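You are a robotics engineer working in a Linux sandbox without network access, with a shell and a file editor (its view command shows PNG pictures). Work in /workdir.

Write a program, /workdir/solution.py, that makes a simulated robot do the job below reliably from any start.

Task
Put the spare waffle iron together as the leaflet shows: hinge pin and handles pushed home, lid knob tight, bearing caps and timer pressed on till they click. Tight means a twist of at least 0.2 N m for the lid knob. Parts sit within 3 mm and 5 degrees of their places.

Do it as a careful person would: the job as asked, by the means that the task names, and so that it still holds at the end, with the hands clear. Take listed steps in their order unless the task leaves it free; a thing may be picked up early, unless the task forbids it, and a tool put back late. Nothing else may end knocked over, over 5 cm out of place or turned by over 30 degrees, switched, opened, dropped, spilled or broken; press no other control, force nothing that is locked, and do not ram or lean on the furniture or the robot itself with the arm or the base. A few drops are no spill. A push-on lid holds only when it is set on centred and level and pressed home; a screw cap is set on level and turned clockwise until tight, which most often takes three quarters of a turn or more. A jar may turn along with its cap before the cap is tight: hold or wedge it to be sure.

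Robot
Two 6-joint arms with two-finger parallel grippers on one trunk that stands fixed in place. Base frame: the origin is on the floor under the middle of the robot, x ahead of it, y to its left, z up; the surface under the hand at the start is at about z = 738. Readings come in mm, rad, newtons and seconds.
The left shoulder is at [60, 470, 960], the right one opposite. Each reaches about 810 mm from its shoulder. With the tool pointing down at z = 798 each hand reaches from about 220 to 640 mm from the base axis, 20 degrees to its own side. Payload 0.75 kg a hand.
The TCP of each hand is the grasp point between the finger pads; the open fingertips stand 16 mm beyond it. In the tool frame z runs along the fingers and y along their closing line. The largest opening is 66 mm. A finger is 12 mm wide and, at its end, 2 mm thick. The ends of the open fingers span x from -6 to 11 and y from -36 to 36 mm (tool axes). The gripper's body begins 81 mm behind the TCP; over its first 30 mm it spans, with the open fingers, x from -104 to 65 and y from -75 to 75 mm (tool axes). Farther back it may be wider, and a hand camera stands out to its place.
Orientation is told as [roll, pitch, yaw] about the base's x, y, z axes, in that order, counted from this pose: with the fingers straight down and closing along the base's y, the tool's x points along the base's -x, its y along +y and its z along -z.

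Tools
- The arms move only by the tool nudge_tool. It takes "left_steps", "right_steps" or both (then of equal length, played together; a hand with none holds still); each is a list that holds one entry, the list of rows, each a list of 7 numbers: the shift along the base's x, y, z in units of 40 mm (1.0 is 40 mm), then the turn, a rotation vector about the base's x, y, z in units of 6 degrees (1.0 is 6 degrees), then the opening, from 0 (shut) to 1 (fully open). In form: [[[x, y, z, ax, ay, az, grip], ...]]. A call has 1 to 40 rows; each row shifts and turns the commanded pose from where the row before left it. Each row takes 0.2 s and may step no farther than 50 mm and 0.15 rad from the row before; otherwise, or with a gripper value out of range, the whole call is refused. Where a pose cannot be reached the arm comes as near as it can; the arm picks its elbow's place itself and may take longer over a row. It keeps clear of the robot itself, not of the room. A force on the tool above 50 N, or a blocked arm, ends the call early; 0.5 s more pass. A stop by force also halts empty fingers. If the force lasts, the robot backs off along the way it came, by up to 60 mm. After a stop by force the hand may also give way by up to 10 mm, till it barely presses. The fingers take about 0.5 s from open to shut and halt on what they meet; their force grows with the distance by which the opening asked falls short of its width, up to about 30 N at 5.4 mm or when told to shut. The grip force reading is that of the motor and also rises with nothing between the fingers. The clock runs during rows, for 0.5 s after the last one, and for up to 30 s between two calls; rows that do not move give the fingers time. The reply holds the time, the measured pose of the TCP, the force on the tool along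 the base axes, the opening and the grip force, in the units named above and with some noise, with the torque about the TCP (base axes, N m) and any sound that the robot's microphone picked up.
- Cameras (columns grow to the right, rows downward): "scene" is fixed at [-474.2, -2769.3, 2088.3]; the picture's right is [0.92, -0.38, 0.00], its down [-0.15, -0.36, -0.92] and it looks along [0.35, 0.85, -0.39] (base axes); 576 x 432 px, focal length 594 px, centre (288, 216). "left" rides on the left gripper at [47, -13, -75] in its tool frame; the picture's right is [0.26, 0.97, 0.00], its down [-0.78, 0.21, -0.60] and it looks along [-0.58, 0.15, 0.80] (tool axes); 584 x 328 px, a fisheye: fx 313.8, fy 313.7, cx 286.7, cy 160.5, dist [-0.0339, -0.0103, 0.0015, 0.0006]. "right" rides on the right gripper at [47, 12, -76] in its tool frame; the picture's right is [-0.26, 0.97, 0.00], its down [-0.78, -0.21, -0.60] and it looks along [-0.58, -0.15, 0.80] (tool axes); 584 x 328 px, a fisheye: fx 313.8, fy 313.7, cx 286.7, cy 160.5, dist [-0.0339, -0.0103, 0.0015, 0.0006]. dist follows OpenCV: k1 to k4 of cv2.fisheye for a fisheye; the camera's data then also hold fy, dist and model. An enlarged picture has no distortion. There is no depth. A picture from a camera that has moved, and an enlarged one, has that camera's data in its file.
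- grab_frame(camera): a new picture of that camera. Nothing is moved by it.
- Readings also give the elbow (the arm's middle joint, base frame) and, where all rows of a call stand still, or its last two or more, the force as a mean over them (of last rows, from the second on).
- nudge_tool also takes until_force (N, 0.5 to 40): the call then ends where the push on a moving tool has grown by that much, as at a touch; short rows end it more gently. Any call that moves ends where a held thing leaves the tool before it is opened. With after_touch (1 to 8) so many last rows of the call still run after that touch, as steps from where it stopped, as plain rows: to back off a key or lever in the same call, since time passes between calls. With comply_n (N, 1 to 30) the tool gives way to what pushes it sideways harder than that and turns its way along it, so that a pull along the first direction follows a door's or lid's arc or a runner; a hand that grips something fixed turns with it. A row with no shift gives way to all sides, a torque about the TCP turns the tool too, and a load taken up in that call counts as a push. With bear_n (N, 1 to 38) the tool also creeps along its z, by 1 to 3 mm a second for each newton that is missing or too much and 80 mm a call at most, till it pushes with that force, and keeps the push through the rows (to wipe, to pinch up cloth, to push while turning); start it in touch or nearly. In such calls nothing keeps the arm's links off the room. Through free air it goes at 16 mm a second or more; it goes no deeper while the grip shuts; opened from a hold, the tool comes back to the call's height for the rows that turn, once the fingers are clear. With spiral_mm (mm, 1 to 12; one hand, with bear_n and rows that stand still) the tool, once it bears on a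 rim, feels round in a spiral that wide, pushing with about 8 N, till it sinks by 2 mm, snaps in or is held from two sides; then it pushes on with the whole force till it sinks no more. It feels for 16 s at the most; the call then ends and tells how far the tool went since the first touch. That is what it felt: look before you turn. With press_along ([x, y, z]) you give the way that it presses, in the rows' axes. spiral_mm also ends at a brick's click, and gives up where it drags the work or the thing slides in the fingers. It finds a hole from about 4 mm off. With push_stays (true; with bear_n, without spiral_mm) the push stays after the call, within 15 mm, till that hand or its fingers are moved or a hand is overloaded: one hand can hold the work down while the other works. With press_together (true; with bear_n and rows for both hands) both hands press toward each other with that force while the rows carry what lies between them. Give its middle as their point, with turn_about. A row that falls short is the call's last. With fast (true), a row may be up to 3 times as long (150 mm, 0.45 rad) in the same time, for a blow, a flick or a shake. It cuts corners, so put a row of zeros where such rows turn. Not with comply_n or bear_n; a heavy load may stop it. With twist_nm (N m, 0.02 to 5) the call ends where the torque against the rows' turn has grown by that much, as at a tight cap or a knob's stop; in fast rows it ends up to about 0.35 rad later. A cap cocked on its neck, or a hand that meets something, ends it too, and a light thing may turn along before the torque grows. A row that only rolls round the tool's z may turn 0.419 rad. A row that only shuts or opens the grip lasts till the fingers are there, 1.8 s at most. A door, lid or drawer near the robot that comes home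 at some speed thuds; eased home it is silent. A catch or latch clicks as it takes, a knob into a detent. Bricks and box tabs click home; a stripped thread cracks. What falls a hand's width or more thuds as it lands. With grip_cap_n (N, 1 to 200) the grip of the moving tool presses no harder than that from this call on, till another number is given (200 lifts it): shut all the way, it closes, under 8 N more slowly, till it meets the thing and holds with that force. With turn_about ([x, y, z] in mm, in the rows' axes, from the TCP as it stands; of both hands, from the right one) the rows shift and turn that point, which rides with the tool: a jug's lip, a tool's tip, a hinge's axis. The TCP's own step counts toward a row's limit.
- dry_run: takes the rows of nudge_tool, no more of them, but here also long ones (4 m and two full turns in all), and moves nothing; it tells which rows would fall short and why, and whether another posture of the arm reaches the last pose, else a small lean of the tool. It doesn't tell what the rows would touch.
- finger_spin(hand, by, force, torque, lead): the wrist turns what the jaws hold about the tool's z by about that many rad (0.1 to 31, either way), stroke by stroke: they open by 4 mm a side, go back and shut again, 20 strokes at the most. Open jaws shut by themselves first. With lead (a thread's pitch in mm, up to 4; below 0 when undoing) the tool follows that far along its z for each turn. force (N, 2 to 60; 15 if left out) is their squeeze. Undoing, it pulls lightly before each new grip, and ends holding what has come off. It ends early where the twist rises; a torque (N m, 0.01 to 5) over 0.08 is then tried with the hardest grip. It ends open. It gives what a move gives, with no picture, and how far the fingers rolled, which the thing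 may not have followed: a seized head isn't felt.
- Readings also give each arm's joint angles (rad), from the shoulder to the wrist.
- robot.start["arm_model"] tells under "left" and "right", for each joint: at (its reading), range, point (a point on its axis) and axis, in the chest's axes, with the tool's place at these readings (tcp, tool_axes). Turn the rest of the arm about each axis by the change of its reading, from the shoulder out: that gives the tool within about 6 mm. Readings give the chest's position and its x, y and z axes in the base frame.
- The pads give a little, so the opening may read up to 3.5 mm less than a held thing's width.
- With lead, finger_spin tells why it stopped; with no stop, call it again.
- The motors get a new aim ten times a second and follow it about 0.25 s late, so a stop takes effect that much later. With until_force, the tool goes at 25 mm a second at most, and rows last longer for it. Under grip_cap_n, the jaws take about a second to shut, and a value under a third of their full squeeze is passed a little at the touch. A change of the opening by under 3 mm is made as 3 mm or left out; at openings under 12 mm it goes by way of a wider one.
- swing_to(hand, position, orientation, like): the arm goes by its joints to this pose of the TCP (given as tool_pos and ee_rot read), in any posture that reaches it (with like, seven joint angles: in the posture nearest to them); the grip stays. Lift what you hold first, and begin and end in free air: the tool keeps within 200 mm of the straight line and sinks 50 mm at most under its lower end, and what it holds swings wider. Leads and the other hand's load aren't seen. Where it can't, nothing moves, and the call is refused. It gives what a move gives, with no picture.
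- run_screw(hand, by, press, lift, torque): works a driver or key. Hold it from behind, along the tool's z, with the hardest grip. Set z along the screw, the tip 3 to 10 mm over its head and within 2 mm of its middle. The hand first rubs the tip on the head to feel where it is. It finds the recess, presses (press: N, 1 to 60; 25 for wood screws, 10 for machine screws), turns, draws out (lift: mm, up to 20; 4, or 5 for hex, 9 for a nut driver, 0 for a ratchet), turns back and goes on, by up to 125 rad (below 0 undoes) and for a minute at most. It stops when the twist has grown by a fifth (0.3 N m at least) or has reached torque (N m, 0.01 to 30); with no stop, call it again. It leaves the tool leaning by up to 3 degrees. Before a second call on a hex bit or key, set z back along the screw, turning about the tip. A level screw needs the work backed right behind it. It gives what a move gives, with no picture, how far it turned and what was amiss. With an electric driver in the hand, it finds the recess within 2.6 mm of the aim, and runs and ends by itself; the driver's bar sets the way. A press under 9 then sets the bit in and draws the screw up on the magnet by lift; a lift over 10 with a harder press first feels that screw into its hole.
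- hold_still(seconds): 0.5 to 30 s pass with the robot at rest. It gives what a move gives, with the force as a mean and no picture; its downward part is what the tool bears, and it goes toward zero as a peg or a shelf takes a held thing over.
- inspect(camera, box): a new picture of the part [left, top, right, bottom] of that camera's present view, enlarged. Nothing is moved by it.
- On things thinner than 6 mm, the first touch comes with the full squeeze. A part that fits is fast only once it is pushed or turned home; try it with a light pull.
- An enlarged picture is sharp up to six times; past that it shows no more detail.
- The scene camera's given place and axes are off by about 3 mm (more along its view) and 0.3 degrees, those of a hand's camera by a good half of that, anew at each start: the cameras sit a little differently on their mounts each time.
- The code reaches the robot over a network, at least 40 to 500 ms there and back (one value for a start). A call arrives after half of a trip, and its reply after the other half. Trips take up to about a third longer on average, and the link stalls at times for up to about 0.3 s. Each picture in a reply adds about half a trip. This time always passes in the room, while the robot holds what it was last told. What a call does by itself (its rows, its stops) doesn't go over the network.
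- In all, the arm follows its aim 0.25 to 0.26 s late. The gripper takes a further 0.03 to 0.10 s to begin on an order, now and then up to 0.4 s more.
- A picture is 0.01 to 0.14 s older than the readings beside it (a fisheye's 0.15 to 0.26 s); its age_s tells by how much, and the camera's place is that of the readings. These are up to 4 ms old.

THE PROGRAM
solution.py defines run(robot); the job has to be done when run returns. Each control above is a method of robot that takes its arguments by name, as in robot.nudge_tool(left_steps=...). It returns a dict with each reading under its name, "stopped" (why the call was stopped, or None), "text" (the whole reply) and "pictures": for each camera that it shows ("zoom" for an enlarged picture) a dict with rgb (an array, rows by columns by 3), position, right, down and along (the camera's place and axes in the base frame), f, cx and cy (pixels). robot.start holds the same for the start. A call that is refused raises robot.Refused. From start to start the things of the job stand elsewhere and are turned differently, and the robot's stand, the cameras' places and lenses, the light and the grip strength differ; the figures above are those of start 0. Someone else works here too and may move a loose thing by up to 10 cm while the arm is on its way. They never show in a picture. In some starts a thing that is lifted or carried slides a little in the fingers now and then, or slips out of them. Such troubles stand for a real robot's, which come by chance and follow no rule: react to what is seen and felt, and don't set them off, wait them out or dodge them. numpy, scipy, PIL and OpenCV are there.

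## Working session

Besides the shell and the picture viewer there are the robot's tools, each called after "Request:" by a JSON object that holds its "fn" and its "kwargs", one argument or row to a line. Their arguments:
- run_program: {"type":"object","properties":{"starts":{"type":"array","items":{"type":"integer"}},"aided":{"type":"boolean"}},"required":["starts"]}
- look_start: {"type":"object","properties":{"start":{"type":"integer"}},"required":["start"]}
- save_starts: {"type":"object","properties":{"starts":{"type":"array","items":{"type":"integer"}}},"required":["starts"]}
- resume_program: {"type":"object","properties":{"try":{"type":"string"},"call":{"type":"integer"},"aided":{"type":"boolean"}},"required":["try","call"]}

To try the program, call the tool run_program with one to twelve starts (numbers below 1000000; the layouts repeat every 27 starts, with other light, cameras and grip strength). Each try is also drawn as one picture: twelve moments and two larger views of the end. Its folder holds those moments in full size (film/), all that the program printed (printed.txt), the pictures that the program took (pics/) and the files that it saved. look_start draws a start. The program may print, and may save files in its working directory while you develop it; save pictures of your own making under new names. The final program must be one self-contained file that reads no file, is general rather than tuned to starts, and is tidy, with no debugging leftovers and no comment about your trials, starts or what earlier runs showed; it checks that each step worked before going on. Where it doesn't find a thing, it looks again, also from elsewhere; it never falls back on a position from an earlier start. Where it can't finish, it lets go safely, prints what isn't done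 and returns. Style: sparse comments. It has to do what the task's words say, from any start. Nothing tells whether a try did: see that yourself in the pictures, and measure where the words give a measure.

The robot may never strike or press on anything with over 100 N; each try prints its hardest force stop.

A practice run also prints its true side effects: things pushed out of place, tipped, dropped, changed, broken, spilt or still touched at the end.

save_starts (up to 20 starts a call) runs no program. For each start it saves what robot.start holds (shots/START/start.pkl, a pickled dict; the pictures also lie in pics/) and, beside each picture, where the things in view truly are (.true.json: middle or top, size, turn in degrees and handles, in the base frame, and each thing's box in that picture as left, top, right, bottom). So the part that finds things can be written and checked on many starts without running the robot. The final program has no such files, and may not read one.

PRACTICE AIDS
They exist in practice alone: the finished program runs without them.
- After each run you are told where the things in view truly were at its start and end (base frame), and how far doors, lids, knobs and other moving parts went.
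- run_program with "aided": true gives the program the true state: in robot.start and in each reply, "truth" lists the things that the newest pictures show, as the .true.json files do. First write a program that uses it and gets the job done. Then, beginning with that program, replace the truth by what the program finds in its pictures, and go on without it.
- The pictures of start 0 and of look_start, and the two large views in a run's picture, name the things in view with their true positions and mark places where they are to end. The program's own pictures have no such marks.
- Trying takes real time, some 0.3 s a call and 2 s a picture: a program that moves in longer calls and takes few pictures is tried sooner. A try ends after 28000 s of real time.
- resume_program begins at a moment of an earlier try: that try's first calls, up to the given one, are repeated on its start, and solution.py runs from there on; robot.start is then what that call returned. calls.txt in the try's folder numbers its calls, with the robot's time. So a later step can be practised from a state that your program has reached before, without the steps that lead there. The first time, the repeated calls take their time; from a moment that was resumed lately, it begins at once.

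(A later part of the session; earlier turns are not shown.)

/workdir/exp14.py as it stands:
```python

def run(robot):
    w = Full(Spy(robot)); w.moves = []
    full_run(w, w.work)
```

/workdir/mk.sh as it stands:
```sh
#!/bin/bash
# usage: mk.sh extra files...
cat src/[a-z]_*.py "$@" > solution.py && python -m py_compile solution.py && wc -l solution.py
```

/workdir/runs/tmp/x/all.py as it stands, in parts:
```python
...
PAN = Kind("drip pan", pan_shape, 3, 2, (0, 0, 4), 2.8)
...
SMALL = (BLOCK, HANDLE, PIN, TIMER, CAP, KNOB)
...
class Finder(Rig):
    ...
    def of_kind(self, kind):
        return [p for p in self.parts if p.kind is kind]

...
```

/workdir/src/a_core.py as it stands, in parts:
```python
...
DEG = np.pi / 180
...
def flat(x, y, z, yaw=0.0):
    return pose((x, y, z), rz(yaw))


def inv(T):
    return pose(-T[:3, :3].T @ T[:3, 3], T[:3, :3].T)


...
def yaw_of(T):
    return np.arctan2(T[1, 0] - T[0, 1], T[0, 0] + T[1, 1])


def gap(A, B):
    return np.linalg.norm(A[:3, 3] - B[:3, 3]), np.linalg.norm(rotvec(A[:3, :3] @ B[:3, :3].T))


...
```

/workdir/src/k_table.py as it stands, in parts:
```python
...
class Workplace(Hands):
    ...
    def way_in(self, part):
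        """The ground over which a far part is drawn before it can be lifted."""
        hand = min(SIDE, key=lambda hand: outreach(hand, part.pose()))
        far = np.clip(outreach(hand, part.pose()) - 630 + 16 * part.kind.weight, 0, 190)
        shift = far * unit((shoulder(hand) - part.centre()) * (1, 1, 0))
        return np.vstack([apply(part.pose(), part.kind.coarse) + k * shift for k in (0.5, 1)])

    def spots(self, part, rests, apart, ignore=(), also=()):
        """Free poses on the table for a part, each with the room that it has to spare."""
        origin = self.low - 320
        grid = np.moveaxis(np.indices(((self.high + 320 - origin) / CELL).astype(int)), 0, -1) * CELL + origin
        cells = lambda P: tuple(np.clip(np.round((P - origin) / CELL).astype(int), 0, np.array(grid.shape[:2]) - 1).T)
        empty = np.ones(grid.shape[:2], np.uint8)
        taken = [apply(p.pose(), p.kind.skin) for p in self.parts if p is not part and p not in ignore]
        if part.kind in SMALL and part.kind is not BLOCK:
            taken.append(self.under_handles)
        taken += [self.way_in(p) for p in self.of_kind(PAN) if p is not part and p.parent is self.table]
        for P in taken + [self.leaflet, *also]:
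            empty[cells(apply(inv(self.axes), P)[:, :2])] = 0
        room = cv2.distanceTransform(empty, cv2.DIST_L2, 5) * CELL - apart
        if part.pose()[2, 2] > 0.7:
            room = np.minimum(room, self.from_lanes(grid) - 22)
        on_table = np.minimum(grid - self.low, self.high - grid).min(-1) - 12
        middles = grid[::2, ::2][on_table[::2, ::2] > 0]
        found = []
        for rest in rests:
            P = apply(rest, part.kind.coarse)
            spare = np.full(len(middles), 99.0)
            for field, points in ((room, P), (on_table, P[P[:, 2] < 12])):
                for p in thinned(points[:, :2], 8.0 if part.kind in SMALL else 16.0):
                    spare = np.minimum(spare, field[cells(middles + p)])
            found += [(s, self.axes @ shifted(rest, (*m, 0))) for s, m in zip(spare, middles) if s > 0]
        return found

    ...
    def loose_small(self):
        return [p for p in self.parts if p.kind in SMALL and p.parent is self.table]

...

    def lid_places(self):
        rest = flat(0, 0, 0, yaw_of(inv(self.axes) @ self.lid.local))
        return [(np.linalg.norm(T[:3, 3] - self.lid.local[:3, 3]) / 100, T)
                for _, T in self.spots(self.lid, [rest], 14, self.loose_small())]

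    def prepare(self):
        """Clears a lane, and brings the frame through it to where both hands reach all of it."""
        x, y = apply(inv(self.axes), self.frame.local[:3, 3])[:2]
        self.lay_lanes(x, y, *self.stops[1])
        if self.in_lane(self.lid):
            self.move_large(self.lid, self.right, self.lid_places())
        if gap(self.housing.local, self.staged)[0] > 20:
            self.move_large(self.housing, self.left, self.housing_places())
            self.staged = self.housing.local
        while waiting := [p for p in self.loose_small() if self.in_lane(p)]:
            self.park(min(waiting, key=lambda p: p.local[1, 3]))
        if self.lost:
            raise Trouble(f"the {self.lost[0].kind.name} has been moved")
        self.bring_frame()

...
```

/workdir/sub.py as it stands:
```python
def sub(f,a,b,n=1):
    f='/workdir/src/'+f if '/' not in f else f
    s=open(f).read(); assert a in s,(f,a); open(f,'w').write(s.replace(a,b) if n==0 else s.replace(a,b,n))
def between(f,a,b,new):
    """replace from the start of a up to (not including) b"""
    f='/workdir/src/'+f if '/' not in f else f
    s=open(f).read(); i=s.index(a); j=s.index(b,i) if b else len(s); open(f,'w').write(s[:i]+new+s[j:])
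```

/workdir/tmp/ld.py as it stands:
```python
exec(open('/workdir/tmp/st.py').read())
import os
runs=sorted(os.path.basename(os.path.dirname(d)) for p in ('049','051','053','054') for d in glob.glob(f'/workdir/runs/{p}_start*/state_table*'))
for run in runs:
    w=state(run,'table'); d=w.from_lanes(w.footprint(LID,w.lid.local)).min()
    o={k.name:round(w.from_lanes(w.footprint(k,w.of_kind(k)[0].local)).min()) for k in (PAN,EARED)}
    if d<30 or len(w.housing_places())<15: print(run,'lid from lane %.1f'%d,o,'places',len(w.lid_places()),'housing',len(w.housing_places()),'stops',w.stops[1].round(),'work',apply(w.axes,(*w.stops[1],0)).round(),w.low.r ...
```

View /workdir/tmp/a.png

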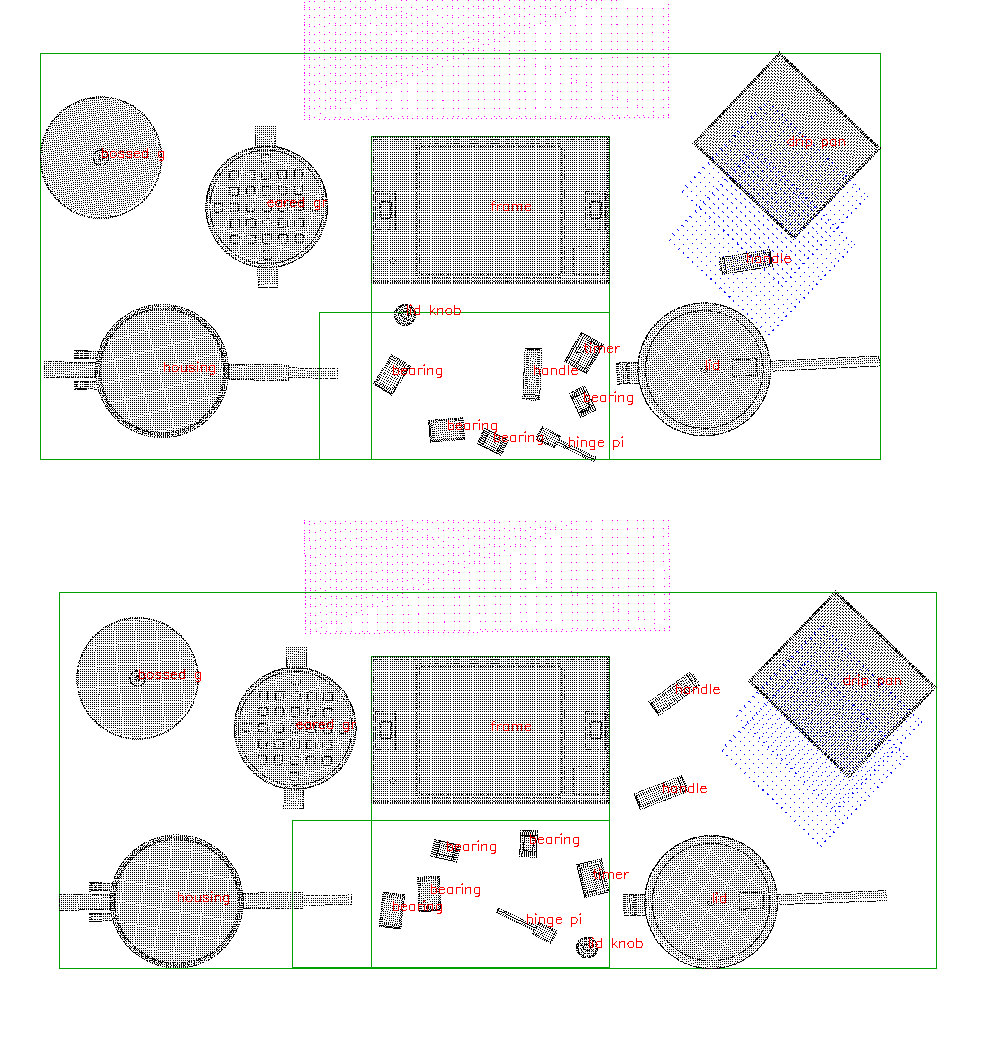

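```bash
cd /workdir && grep -n "def gap" -A4 src/a_core.py; cat > tmp/p.py <<'EOF'
from sub import *
sub('k_table.py','''        taken += [self.way_in(p) for p in self.of_kind(PAN) if p is not part and p.parent is self.table]
''','''        taken += [self.way_in(p) for p in self.of_kind(PAN) if part.kind in SMALL and p.parent is self.table]
''')
between('k_table.py','    def lid_places(self):','    def prepare(self):','''    def lid_places(self):
        yaw = yaw_of(inv(self.axes) @ self.lid.local)
        rests = [flat(0, 0, 0, yaw + a * DEG) for a in (0, -15, 15, -30, 30)]
        return [(np.dot(gap(T, self.lid.local), (0.01, 2)), T)
                for _, T in self.spots(self.lid, rests, 14 - self.tries, self.loose_small())]

''')
EOF
PYTHONPATH=. python tmp/p.py; grep -n "def lid_places" -A9 src/k_table.py; python tmp/ld.py; cat src/j_hands.py
```

```text
86:def gap(A, B):
87-    return np.linalg.norm(A[:3, 3] - B[:3, 3]), np.linalg.norm(rotvec(A[:3, :3] @ B[:3, :3].T))
88-
89-
90-def blend(A, B, t):
246:    def lid_places(self):
247-        yaw = yaw_of(inv(self.axes) @ self.lid.local)
248-        rests = [flat(0, 0, 0, yaw + a * DEG) for a in (0, -15, 15, -30, 30)]
249-        return [(np.dot(gap(T, self.lid.local), (0.01, 2)), T)
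250-                for _, T in self.spots(self.lid, rests, 14 - self.tries, self.loose_small())]
251-
252-    def prepare(self):
253-        """Clears a lane, and brings the frame through it to where both hands reach all of it."""
254-        x, y = apply(inv(self.axes), self.frame.local[:3, 3])[:2]
255-        self.lay_lanes(x, y, *self.stops[1])
049_start20 lid from lane 0.0 {'drip pan': 150, 'eared grid': 74} places 850 housing 597 stops [  42. -253.] work [ 348. -130.    0.] [-633. -361.] [584. 209.]
049_start26 lid from lane 21.7 {'drip pan': 203, 'eared grid': 17} places 1027 housing 79 stops [-113. -234.] work [ 417. -130.    0.] [-615. -340.] [637. 197.]
049_start34 lid from lane 5.6 {'drip pan': 177, 'eared grid': 20} places 940 housing 747 stops [  64. -251.] work [ 382. -130.    0.] [-601. -357.] [613. 228.]
049_start8 lid from lane 0.0 {'drip pan': 164, 'eared grid': 28} places 415 housing 522 stops [  23. -231.] work [ 379. -130.    0.] [-589. -337.] [565. 209.]
051_start35 lid from lane 0.0 {'drip pan': 164, 'eared grid': 29} places 394 housing 534 stops [  24. -231.] work [ 376. -130.    0.] [-590. -337.] [565. 208.]
051_start36 lid from lane 0.0 {'drip pan': 158, 'eared grid': 85} places 697 housing 821 stops [  75. -233.] work [ 358. -130.    0.] [-650. -355.] [591. 248.]
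051_start38 lid from lane 9.6 {'drip pan': 182, 'eared grid': 52} places 1047 housing 408 stops [  51. -238.] work [ 352. -130.    0.] [-642. -349.] [604. 232.]
051_start40 lid from lane 12.5 {'drip pan': 123, 'eared grid': 64} places 832 housing 458 stops [ -70. -251.] work [ 390. -130.    0.] [-643. -357.] [557. 223.]
054_start26 lid from lane 21.9 {'drip pan': 203, 'eared grid': 17} places 1034 housing 79 stops [-113. -234.] work [ 409. -130.    0.] [-616. -340.] [637. 198.]
054_start40 lid from lane 9.9 {'drip pan': 123, 'eared grid': 64} places 830 housing 421 stops [ -75. -250.] work [ 393. -130.    0.] [-643. -356.] [557. 224.]


# ---------------------------------------------------------------- taking hold and putting down

PAD, TIP = vec(3, 0, 9), vec(3.4, 0, 16)


class Grip:
    """A pose of the tool in a part's axes; slant: the part turns so far as the fingers shut."""

    def __init__(self, point, closing, approach, width, cost, play=8.0, slant=0.0, sway=1.0):
        R = np.array([np.cross(closing, approach), closing, approach]).T
        self.shut = pose(point - R @ PAD, R)
        self.T = pose(point - rz(slant) @ R @ PAD, rz(slant) @ R)
        self.width, self.cost, self.slant, self.sway = width, cost, slant, sway
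        self.opening, self.gap = min(66.0, width + 2 * play), 0.0 if play else 3.0


def grips_at(point, closing, width, cost=0.0, lean=50, **how):
    closing = unit(closing)
    return [Grip(vec(*point), k * closing, rot(closing * a) @ (-EX if closing[2] else -EZ), width, cost, **how)
            for a in np.arange(-lean, min(lean + 1, 180), 10) * DEG for k in BOTH]


def pokes_at(point, way):
    """Poses in which the shut fingers meet an upright face with the corner of their tips."""
    found = []
    for lean in (20, 30, 40, 50):
        for k in BOTH:
            closing, approach = k * np.cross(way, EZ), np.sin(lean * DEG) * way - np.cos(lean * DEG) * EZ
            R = np.array([np.cross(closing, approach), closing, approach]).T
            corner = TIP + 5 * np.sign(R[:, 0] @ way) * EX
            found.append(Grip(point + R @ (PAD - corner), closing, approach, 0, abs(lean - 40) / 40, play=0))
    return found


def presses_on(point, closing, opening, lean=20):
    """Poses in which the tips of the parted fingers stand on a level face."""
    return [Grip(vec(*point) + g.T[:3, :3] @ (PAD - TIP), g.T[:3, 1], g.T[:3, 2], opening, 2 * (1 + g.T[2, 2]), play=0)
            for g in grips_at(point, closing, opening, lean=lean)]


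def every_grip(kind):
    if kind is PAN:
        return [g for k in BOTH for g in grips_at((0, k * 88.5, 20), EY, 3, sway=3)] + [
            g for k in BOTH for y in (0, 25, -25) for g in grips_at((k * 99, y, 11.5), EX, 2, 0.3 + abs(y) / 80, sway=3)]
    if kind is HOUSING:
        return [g for u in around(15) if u[0] > 0.6 and abs(u[1]) > 0.3
                for g in grips_at(92.2 * u + 15 * EZ, u, 5.5, 0.5 * abs(u[1]), 20, sway=4)]
    if kind is EARED:
        return [g for k in BOTH for g in grips_at((0, 106 * k, 15), EX, 28, lean=30, sway=2)] + [
            g for u in around(10) if abs(u[0]) > 0.3
            for g in grips_at(84 * u + 26 * EZ, u, 6, 1.6 - abs(u[1]), 40, play=6, sway=2)]
    if kind is BOSSED:
        return [g for u in around(15)[:12] for g in grips_at((0, 0, 26), u, 22, play=10)]
    if kind is LID:
        return grips_at((48, 0, 43), EY, 22.6, lean=30)
    if kind is BLOCK:
        return grips_at((0, 0, 27), EY, 38, lean=180) + grips_at((0, 0, 23), EX, 24, 0.25, 180)
    if kind is CAP:
        return grips_at((0, 0, 22), EY, 49, lean=180, play=7) + grips_at((0, 0, 33), EX, 31, 0.8, 180)
    if kind is PIN:
        return grips_at((0, -32, 11), EX, 20, lean=180)
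    if kind is KNOB:
        return [g for u in around(30)[:6] for g in grips_at((0, 0, 14), u, 30, lean=180)]
    if kind is TIMER:
        return grips_at((0, 0, 13), EY, 36, lean=180) + grips_at((0, 0, 13), EX, 48, 0.3, 180, play=7)
    return grips_at((10, 0, 11), EY, 24, lean=180)


def spin_grips():
    """Grips on the knob that put its axis on that of the wrist."""
    return [Grip(12.5 * EZ + 2.6 * np.cross(u, -EZ), u, -EZ, 30, 0) for u in around(30)]


def table_grips(kind):
    """Grips to shift a part by: a block clings less to pads on its sides, and a far long part can be met askew."""
    if kind is BLOCK:
        return grips_at((0, 0, 27), EY, 38, 1.2, 180) + grips_at((0, 0, 23), EX, 24, lean=180)
    point, closing, width = ((0, 0, 11), EY, 24) if kind is HANDLE else ((0, -30, 11), EX, 20)
    return every_grip(kind) + [
        g for slant in (-35, -20, 20, 35) if kind in (HANDLE, PIN)
        for g in grips_at(point, closing, width, 0.5 + abs(slant) / 40, play=21, slant=slant * DEG, sway=4)]


def turning_grips(kind):
    """Grips that also get at a part on its side or on its head."""
    more = {HANDLE: grips_at((10, 0, 10), EZ, 20, lean=180),
            TIMER: grips_at((0, 0, 8), EY, 36, 0.2, 180) + grips_at((0, 0, 8), EX, 48, 0.4, 180, play=7),
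            KNOB: [g for u in around(30)[:6] for g in grips_at((0, 0, 9.5), u, 30, 0.2, 180)]}
    return every_grip(kind) + more.get(kind, [])


class Hands(Finder):
    def stance(self, arm, T, weight=0.0):
        """How awkward a pose of the tool is; infinite if it is out of reach."""
        q = arm.joints(T) if T[2, 2] < -0.1 else None
        if q is None:
            return np.inf
        return (0.7 * np.arccos(max(-1.0, min(1.0, -T[2, 2]))) + 0.2 * abs(q[3]) + 0.08 * abs(q[5])
                + 1.5 * max(0, 0.95 - q[2]) + 2 * max(0, 0.55 - q[4])
                + 0.6 * max(0, arm.effort(q, weight) - STRAIN))

    def worst_stance(self, arm, poses, weight=0.0):
        """The worst stance on a way; infinite also if the wrist would have to turn past its stop."""
        worst = max(self.stance(arm, T, weight) for T in poses)
        if worst < np.inf and np.any(np.abs(np.diff([arm.joints(T)[5] for T in poses])) > 2.5):
            return np.inf
        return worst

    def choose(self, arms, part, grips, places, way=45 * EZ):
        """The handiest (cost, arm, grip, place) to bring a part to one of the (cost, pose) places, or None."""
        rooms, best = {}, (np.inf,)

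        def free(arm, grip, at, *without):
            if (arm, without) not in rooms:
                rooms[arm, without] = Room(self, arm, False, without)
            return (arm.joints(at @ pose(-55 * EZ)) is not None
                    and rooms[arm, without].clearance(arm.joints(at), grip.opening) > 1.0)

        picks = [(g.cost + self.stance(arm, part.pose() @ g.T, part.kind.weight), arm, g) for arm in arms for g in grips]
        for first, arm, grip in sorted(picks, key=lambda p: p[0]):
            if first >= best[0] or not free(arm, grip, part.pose() @ grip.T):
                continue
            ends = []
            for extra, place in places:
                if first + extra < best[0]:
                    T = place @ grip.shut
                    cost = first + extra + max(self.stance(arm, B, part.kind.weight) for B in (T, shifted(T, way)))
                    if cost < np.inf and arm.effort(arm.joints(T), part.kind.weight) < STRENGTH:
                        ends.append((cost, place))
            for cost, place in sorted(ends, key=lambda e: e[0])[:6]:
                if cost < best[0] and free(arm, grip, place @ grip.shut, part):
                    best = cost, arm, grip, place
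        return best if len(best) > 1 else None

    def handiest(self, arms, part, grips, poses=()):
        """The best (arm, grip) for a part that is to pass through the given poses."""
        rooms = {arm: Room(self, arm, partner=False) for arm in arms}
        rated = [(g.cost + self.worst_stance(arm, [T @ g.T for T in (part.pose(), *poses)]), arm, g)
                 for arm in arms for g in grips]
        for cost, arm, grip in sorted(rated, key=lambda r: r[0]):
            T = part.pose() @ grip.T
            if cost < np.inf and arm.joints(T @ pose(-55 * EZ)) is not None:
                if rooms[arm].clearance(arm.joints(T @ pose(-grip.gap * EZ)), grip.opening) > 0.5:
                    return arm, grip
        raise Trouble(f"no hand gets at the {part.kind.name}")

    def make_way(self, arm, T):
        """Brings the tool to T, with the other arm out of the way if need be."""
        try:
            if Room(self, arm).from_partner(arm.joints(T)) < 18:
                raise Trouble("the other hand is there")
            self.travel(arm, T)
        except Trouble:
            if arm.held and not arm.has_hold():
                raise
            self.rest(self.other(arm))
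            self.travel(arm, T)

    def sight(self, arm, part):
        """Measures a part that lies before the hand, and what is around it; returns how far it has moved."""
        view, was = self.picture(arm), part.pose()
        if part.fitted:
            self.unsettle()
            self.measure_work(view)
        else:
            loosen = lambda much: part.loosen(lying(part.local, 2.5 * much, 2.5 * much))
            loosen(1)
            if not self.search(view, [part], loosen):
                raise self.lose(part)
            self.measure_all(view, part)
        return gap(was, part.pose())[0]

    def reach_for(self, arm, part, grip):
        at = lambda back: part.pose() @ grip.T @ pose(-back * EZ)
        self.make_way(arm, at(55))
        if self.sight(arm, part) > 18:
            raise Trouble(f"the {part.kind.name} has moved")
        arm.grip = grip.opening / 66
        self.glide(arm, at(30), 6)
        self.settle(arm, lambda: at(26), 1.5, 3)
        self.glide(arm, at(5), 6)
        arm.touching = part
        self.advance(arm, lambda: at(0), at(0)[:3, 2], 4.0, near=1.0)

    def grasp(self, arm, part, grip):
        self.set_grip(arm, 0)
        arm.hold, arm.slipped = grip, False
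        if not arm.has_hold() or arm.width > grip.width + 4:
            self.draw_back(arm, grip.opening)
            raise Trouble(f"the fingers missed the {part.kind.name}")
        off = inv(part.pose() @ grip.T @ pose(PAD)) @ arm.pose() @ pose(PAD)
        off = pose(off[:3, 3] * (1, 0, 1), ry(rotvec(off[:3, :3])[1]))
        part.put(arm, pose(PAD) @ inv(grip.shut @ pose(PAD) @ off), np.zeros((6, 6)))
        arm.held = part
        self.doubt_hold(arm, grip.sway)

    def doubt_hold(self, arm, much):
        part = arm.held
        part.loosen(seen_from(inv(part.local) @ pose(PAD), spread(0.8, 0.25, 0.8, 0.8, 1.5, 0.6) * much ** 2))

    def laid_like(self, part, local):
        """Where a part lies on the table, given that it rests on the same face as at local."""
        lies = inv(self.table.pose()) @ part.pose()
        return pose((*lies[:2, 3], local[2, 3]), rz(yaw_of(lies @ inv(local))) @ local[:3, :3])

    def overhang(self, P):
        """How far points lie beyond where the table is known to be."""
        P = apply(inv(self.axes), P)[:, :2]
        return np.maximum(self.low - P, P - self.high).max()

    def slide_nearer(self, arm, ease):
        """Slides the held part over the table to where the shoulder lifts it with ease."""
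        T, things, weight = arm.pose(), Room(self, arm).things, arm.held.kind.weight
        load = apply(T, self.load_of(arm))
        P, over = np.vstack([load, apply(T, hand_points(arm.width))]), max(20, self.overhang(load))
        apart, inward = min(12, nearest(things, P, 20).min() - 1), unit((shoulder(arm.hand) - T[:3, 3]) * (1, 1, 0))
        found = [(max(arm.effort(arm.q, weight), ease), 0 * EZ)]
        for angle in np.arange(-60, 61, 15) * DEG:
            for far in range(10, 200, 10):
                shift = far * rz(angle) @ inward
                q = arm.joints(shifted(T, shift), min(0.15, far / 300))
                if q is None or nearest(things, P + shift, 20).min() < apart or self.overhang(load + shift) > over:
                    break
                found.append((max(arm.effort(q, weight), ease) + far / 500, shift))
        shift = min(found, key=lambda f: f[0])[1]
        if any(shift):
            self.glide(arm, shifted(T, shift), 5)
        if arm.effort(arm.q, weight) > STRENGTH + 0.04 * self.tries ** 2:
            local, name = self.laid_like(arm.held, arm.held.rested), arm.held.kind.name
            self.let_go(arm, self.table, local, lying(local, 3, 3))
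            raise Trouble(f"the {name} is too far out to be lifted")

    def lift(self, arm, height=30):
        part, ease = arm.held, EASE - 0.4 * min(self.tries, 3)
        if part.pose()[2, 3] < self.table.pose()[2, 3] + 8 and arm.effort(arm.q, part.kind.weight) > ease:
            self.slide_nearer(arm, ease)
        if gap(self.table.pose() @ part.rested, part.pose())[0] < 130:
            part.rested = self.laid_like(part, part.rested)
        arm.borne, arm.borne_at, arm.touching = part.kind.weight, apply(part.local, part.kind.centre), None
        self.glide(arm, self.raised(arm, arm.pose(), height), 6)

    def measure_held(self, view, arm):
        if not arm.has_hold():
            raise Trouble(f"the {arm.held.kind.name} slipped out")
        return self.search(view, [arm.held], lambda much: self.doubt_hold(arm, much))

    def take(self, arm, part, grip):
        self.reach_for(arm, part, grip)
        if part.parent is self.table:
            part.rested = part.local
        self.grasp(arm, part, grip)
        self.lift(arm)
        self.doubt_hold(arm, grip.sway)
        self.measure_held(self.picture(arm), arm)

    def advance(self, arm, goal, way, most, firm=0.0, near=0.5, step=4.0):
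        """Moves along way till goal() is near and holds against firm newtons, or pushing with most is in vain.

        Returns how far off the goal still is.
        """
        off = lambda: goal()[:3, 3] - arm.pose()[:3, 3]
        force, was, trim, clicks, soft = 0.0, 0.0, np.zeros(3), self.clicks, arm.softness(way)
        for _ in range(45):
            before = off() @ way
            if before < near and (was >= firm or before < -4):
                break
            lead = np.clip(before + 0.3, 0.5, 2.0 if force > 1.5 else step)
            path = self.line(arm, arm.pose(), shifted(goal(), (lead - before) * way + trim), 2.0)
            if path is None:
                break
            path += [path[-1]] * int(abs(force - was) / 3)
            push = np.outer(np.linspace(was, force, len(path) + 1)[1:], way)
            if not self.send({arm: arm.rows(path, push) + arm.still(1)}):
                was = 0.0
                break
            was, gain = force, before - off() @ way
            self.advanced(arm, goal, way, force)
            aside = off() - (off() @ way) * way
            trim = 0.85 * trim + 0.6 * unit(aside) * max(0, np.linalg.norm(aside) - 0.4)
            trim *= min(1, 2.5 / (np.linalg.norm(trim) + 1e-9))
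            stalled = gain < 0.35 * lead
            if self.clicks > clicks or stalled and force >= most:
                break
            if stalled or off() @ way < near:
                force = min(most, force + min(2.0, 2.5 / soft) + 0.35 * force)
            else:
                force = max(0, force - max(0, gain - lead) / soft)
        arm.pushing, arm.eased = was * way, arm.joints(shifted(goal(), -(off() @ way) * way), 0.0)
        return off() @ way

    def advanced(self, arm, goal, way, force):
        pass

    def relax(self, *arms):
        """Stops pushing, and stays where the tool is."""
        count = 1 + int(max(np.linalg.norm(arm.pushing) for arm in arms) / 4)
        fading, plans = np.linspace(1, 0, count + 1)[1:], {}
        for arm in arms:
            arm.side[1:3] = 0
            arm.last = arm.q if arm.eased is None else (arm.q + arm.eased) / 2
            plans[arm] = arm.rows([arm.last] * count, np.outer(fading, arm.pushing)) + arm.still(1)
            arm.pushing = np.zeros(3)
        self.send(plans)

    def let_go(self, arm, base, local, cov):
        part = arm.held
        arm.borne = 0.0
        self.relax(arm)
        part.put(base, local, cov)
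        arm.held = None
        self.draw_back(arm, arm.hold.opening)

    def draw_back(self, arm, opening):
        self.set_grip(arm, opening)
        self.glide(arm, arm.pose() @ pose(-30 * EZ), 5)
        arm.touching, arm.grip = None, 1.0
        self.glide(arm, arm.pose() @ pose(-25 * EZ), 8)

    def set_down(self, arm, local):
        """Puts the held part on the table and measures where it lies."""
        part = arm.held
        at = lambda up: shifted(self.table.pose() @ local, up * EZ) @ inv(part.local)
        self.make_way(arm, at(30))
        self.doubt_hold(arm, 1.5)
        self.measure_held(self.picture(arm), arm)
        self.glide(arm, at(8), 6)
        arm.touching = self.table
        if self.advance(arm, lambda: at(0), -EZ, 6.0, 2.0) < -4 and self.advance(arm, lambda: at(-16), -EZ, 2.0) < 1:
            self.low, self.high = self.low + 25, self.high - 25
            raise Trouble(f"there is no table under the {part.kind.name}")
        local, held = self.laid_like(part, local), part.local
        self.let_go(arm, self.table, local, lying(local, 2.0, 2.0))
        try:
            self.sight(arm, part)
        except Trouble:
            self.shed(arm, part, held)
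            raise

    def shed(self, arm, part, held):
        """Strips off a part that has come along on a finger, by setting it down again and moving on past it."""
        view, opened = self.picture(arm), (arm.width - arm.hold.width) / 2 * EY
        fit = max((Fit(view, part.shape, inv(arm.eye.local) @ shifted(held, k * opened), spread(2, 2, 2, 3, 3, 3))
                   .best(self.belief.dice) for k in BOTH), key=Fit.worth)
        if fit.worth() > 0.55:
            T = shifted(arm.pose(), (part.pose() - arm.eye.pose() @ fit.C)[:3, 3])
            self.glide(arm, shifted(T, 6 * EZ), 6)
            arm.touching = self.table
            self.advance(arm, lambda: shifted(T, -14 * EZ), -EZ, 6.0)
            self.relax(arm)
            self.draw_back(arm, 66)
```

```bash
cd /workdir && cp -r src tmp/src_bak12 && ./mk.sh src/dev_log.py exp14.py && df -h /workdir | tail -1 && du -sh runs
```

```text
3785 solution.py
/dev/vda        252G   16G   67G  19% /
14G	runs
```

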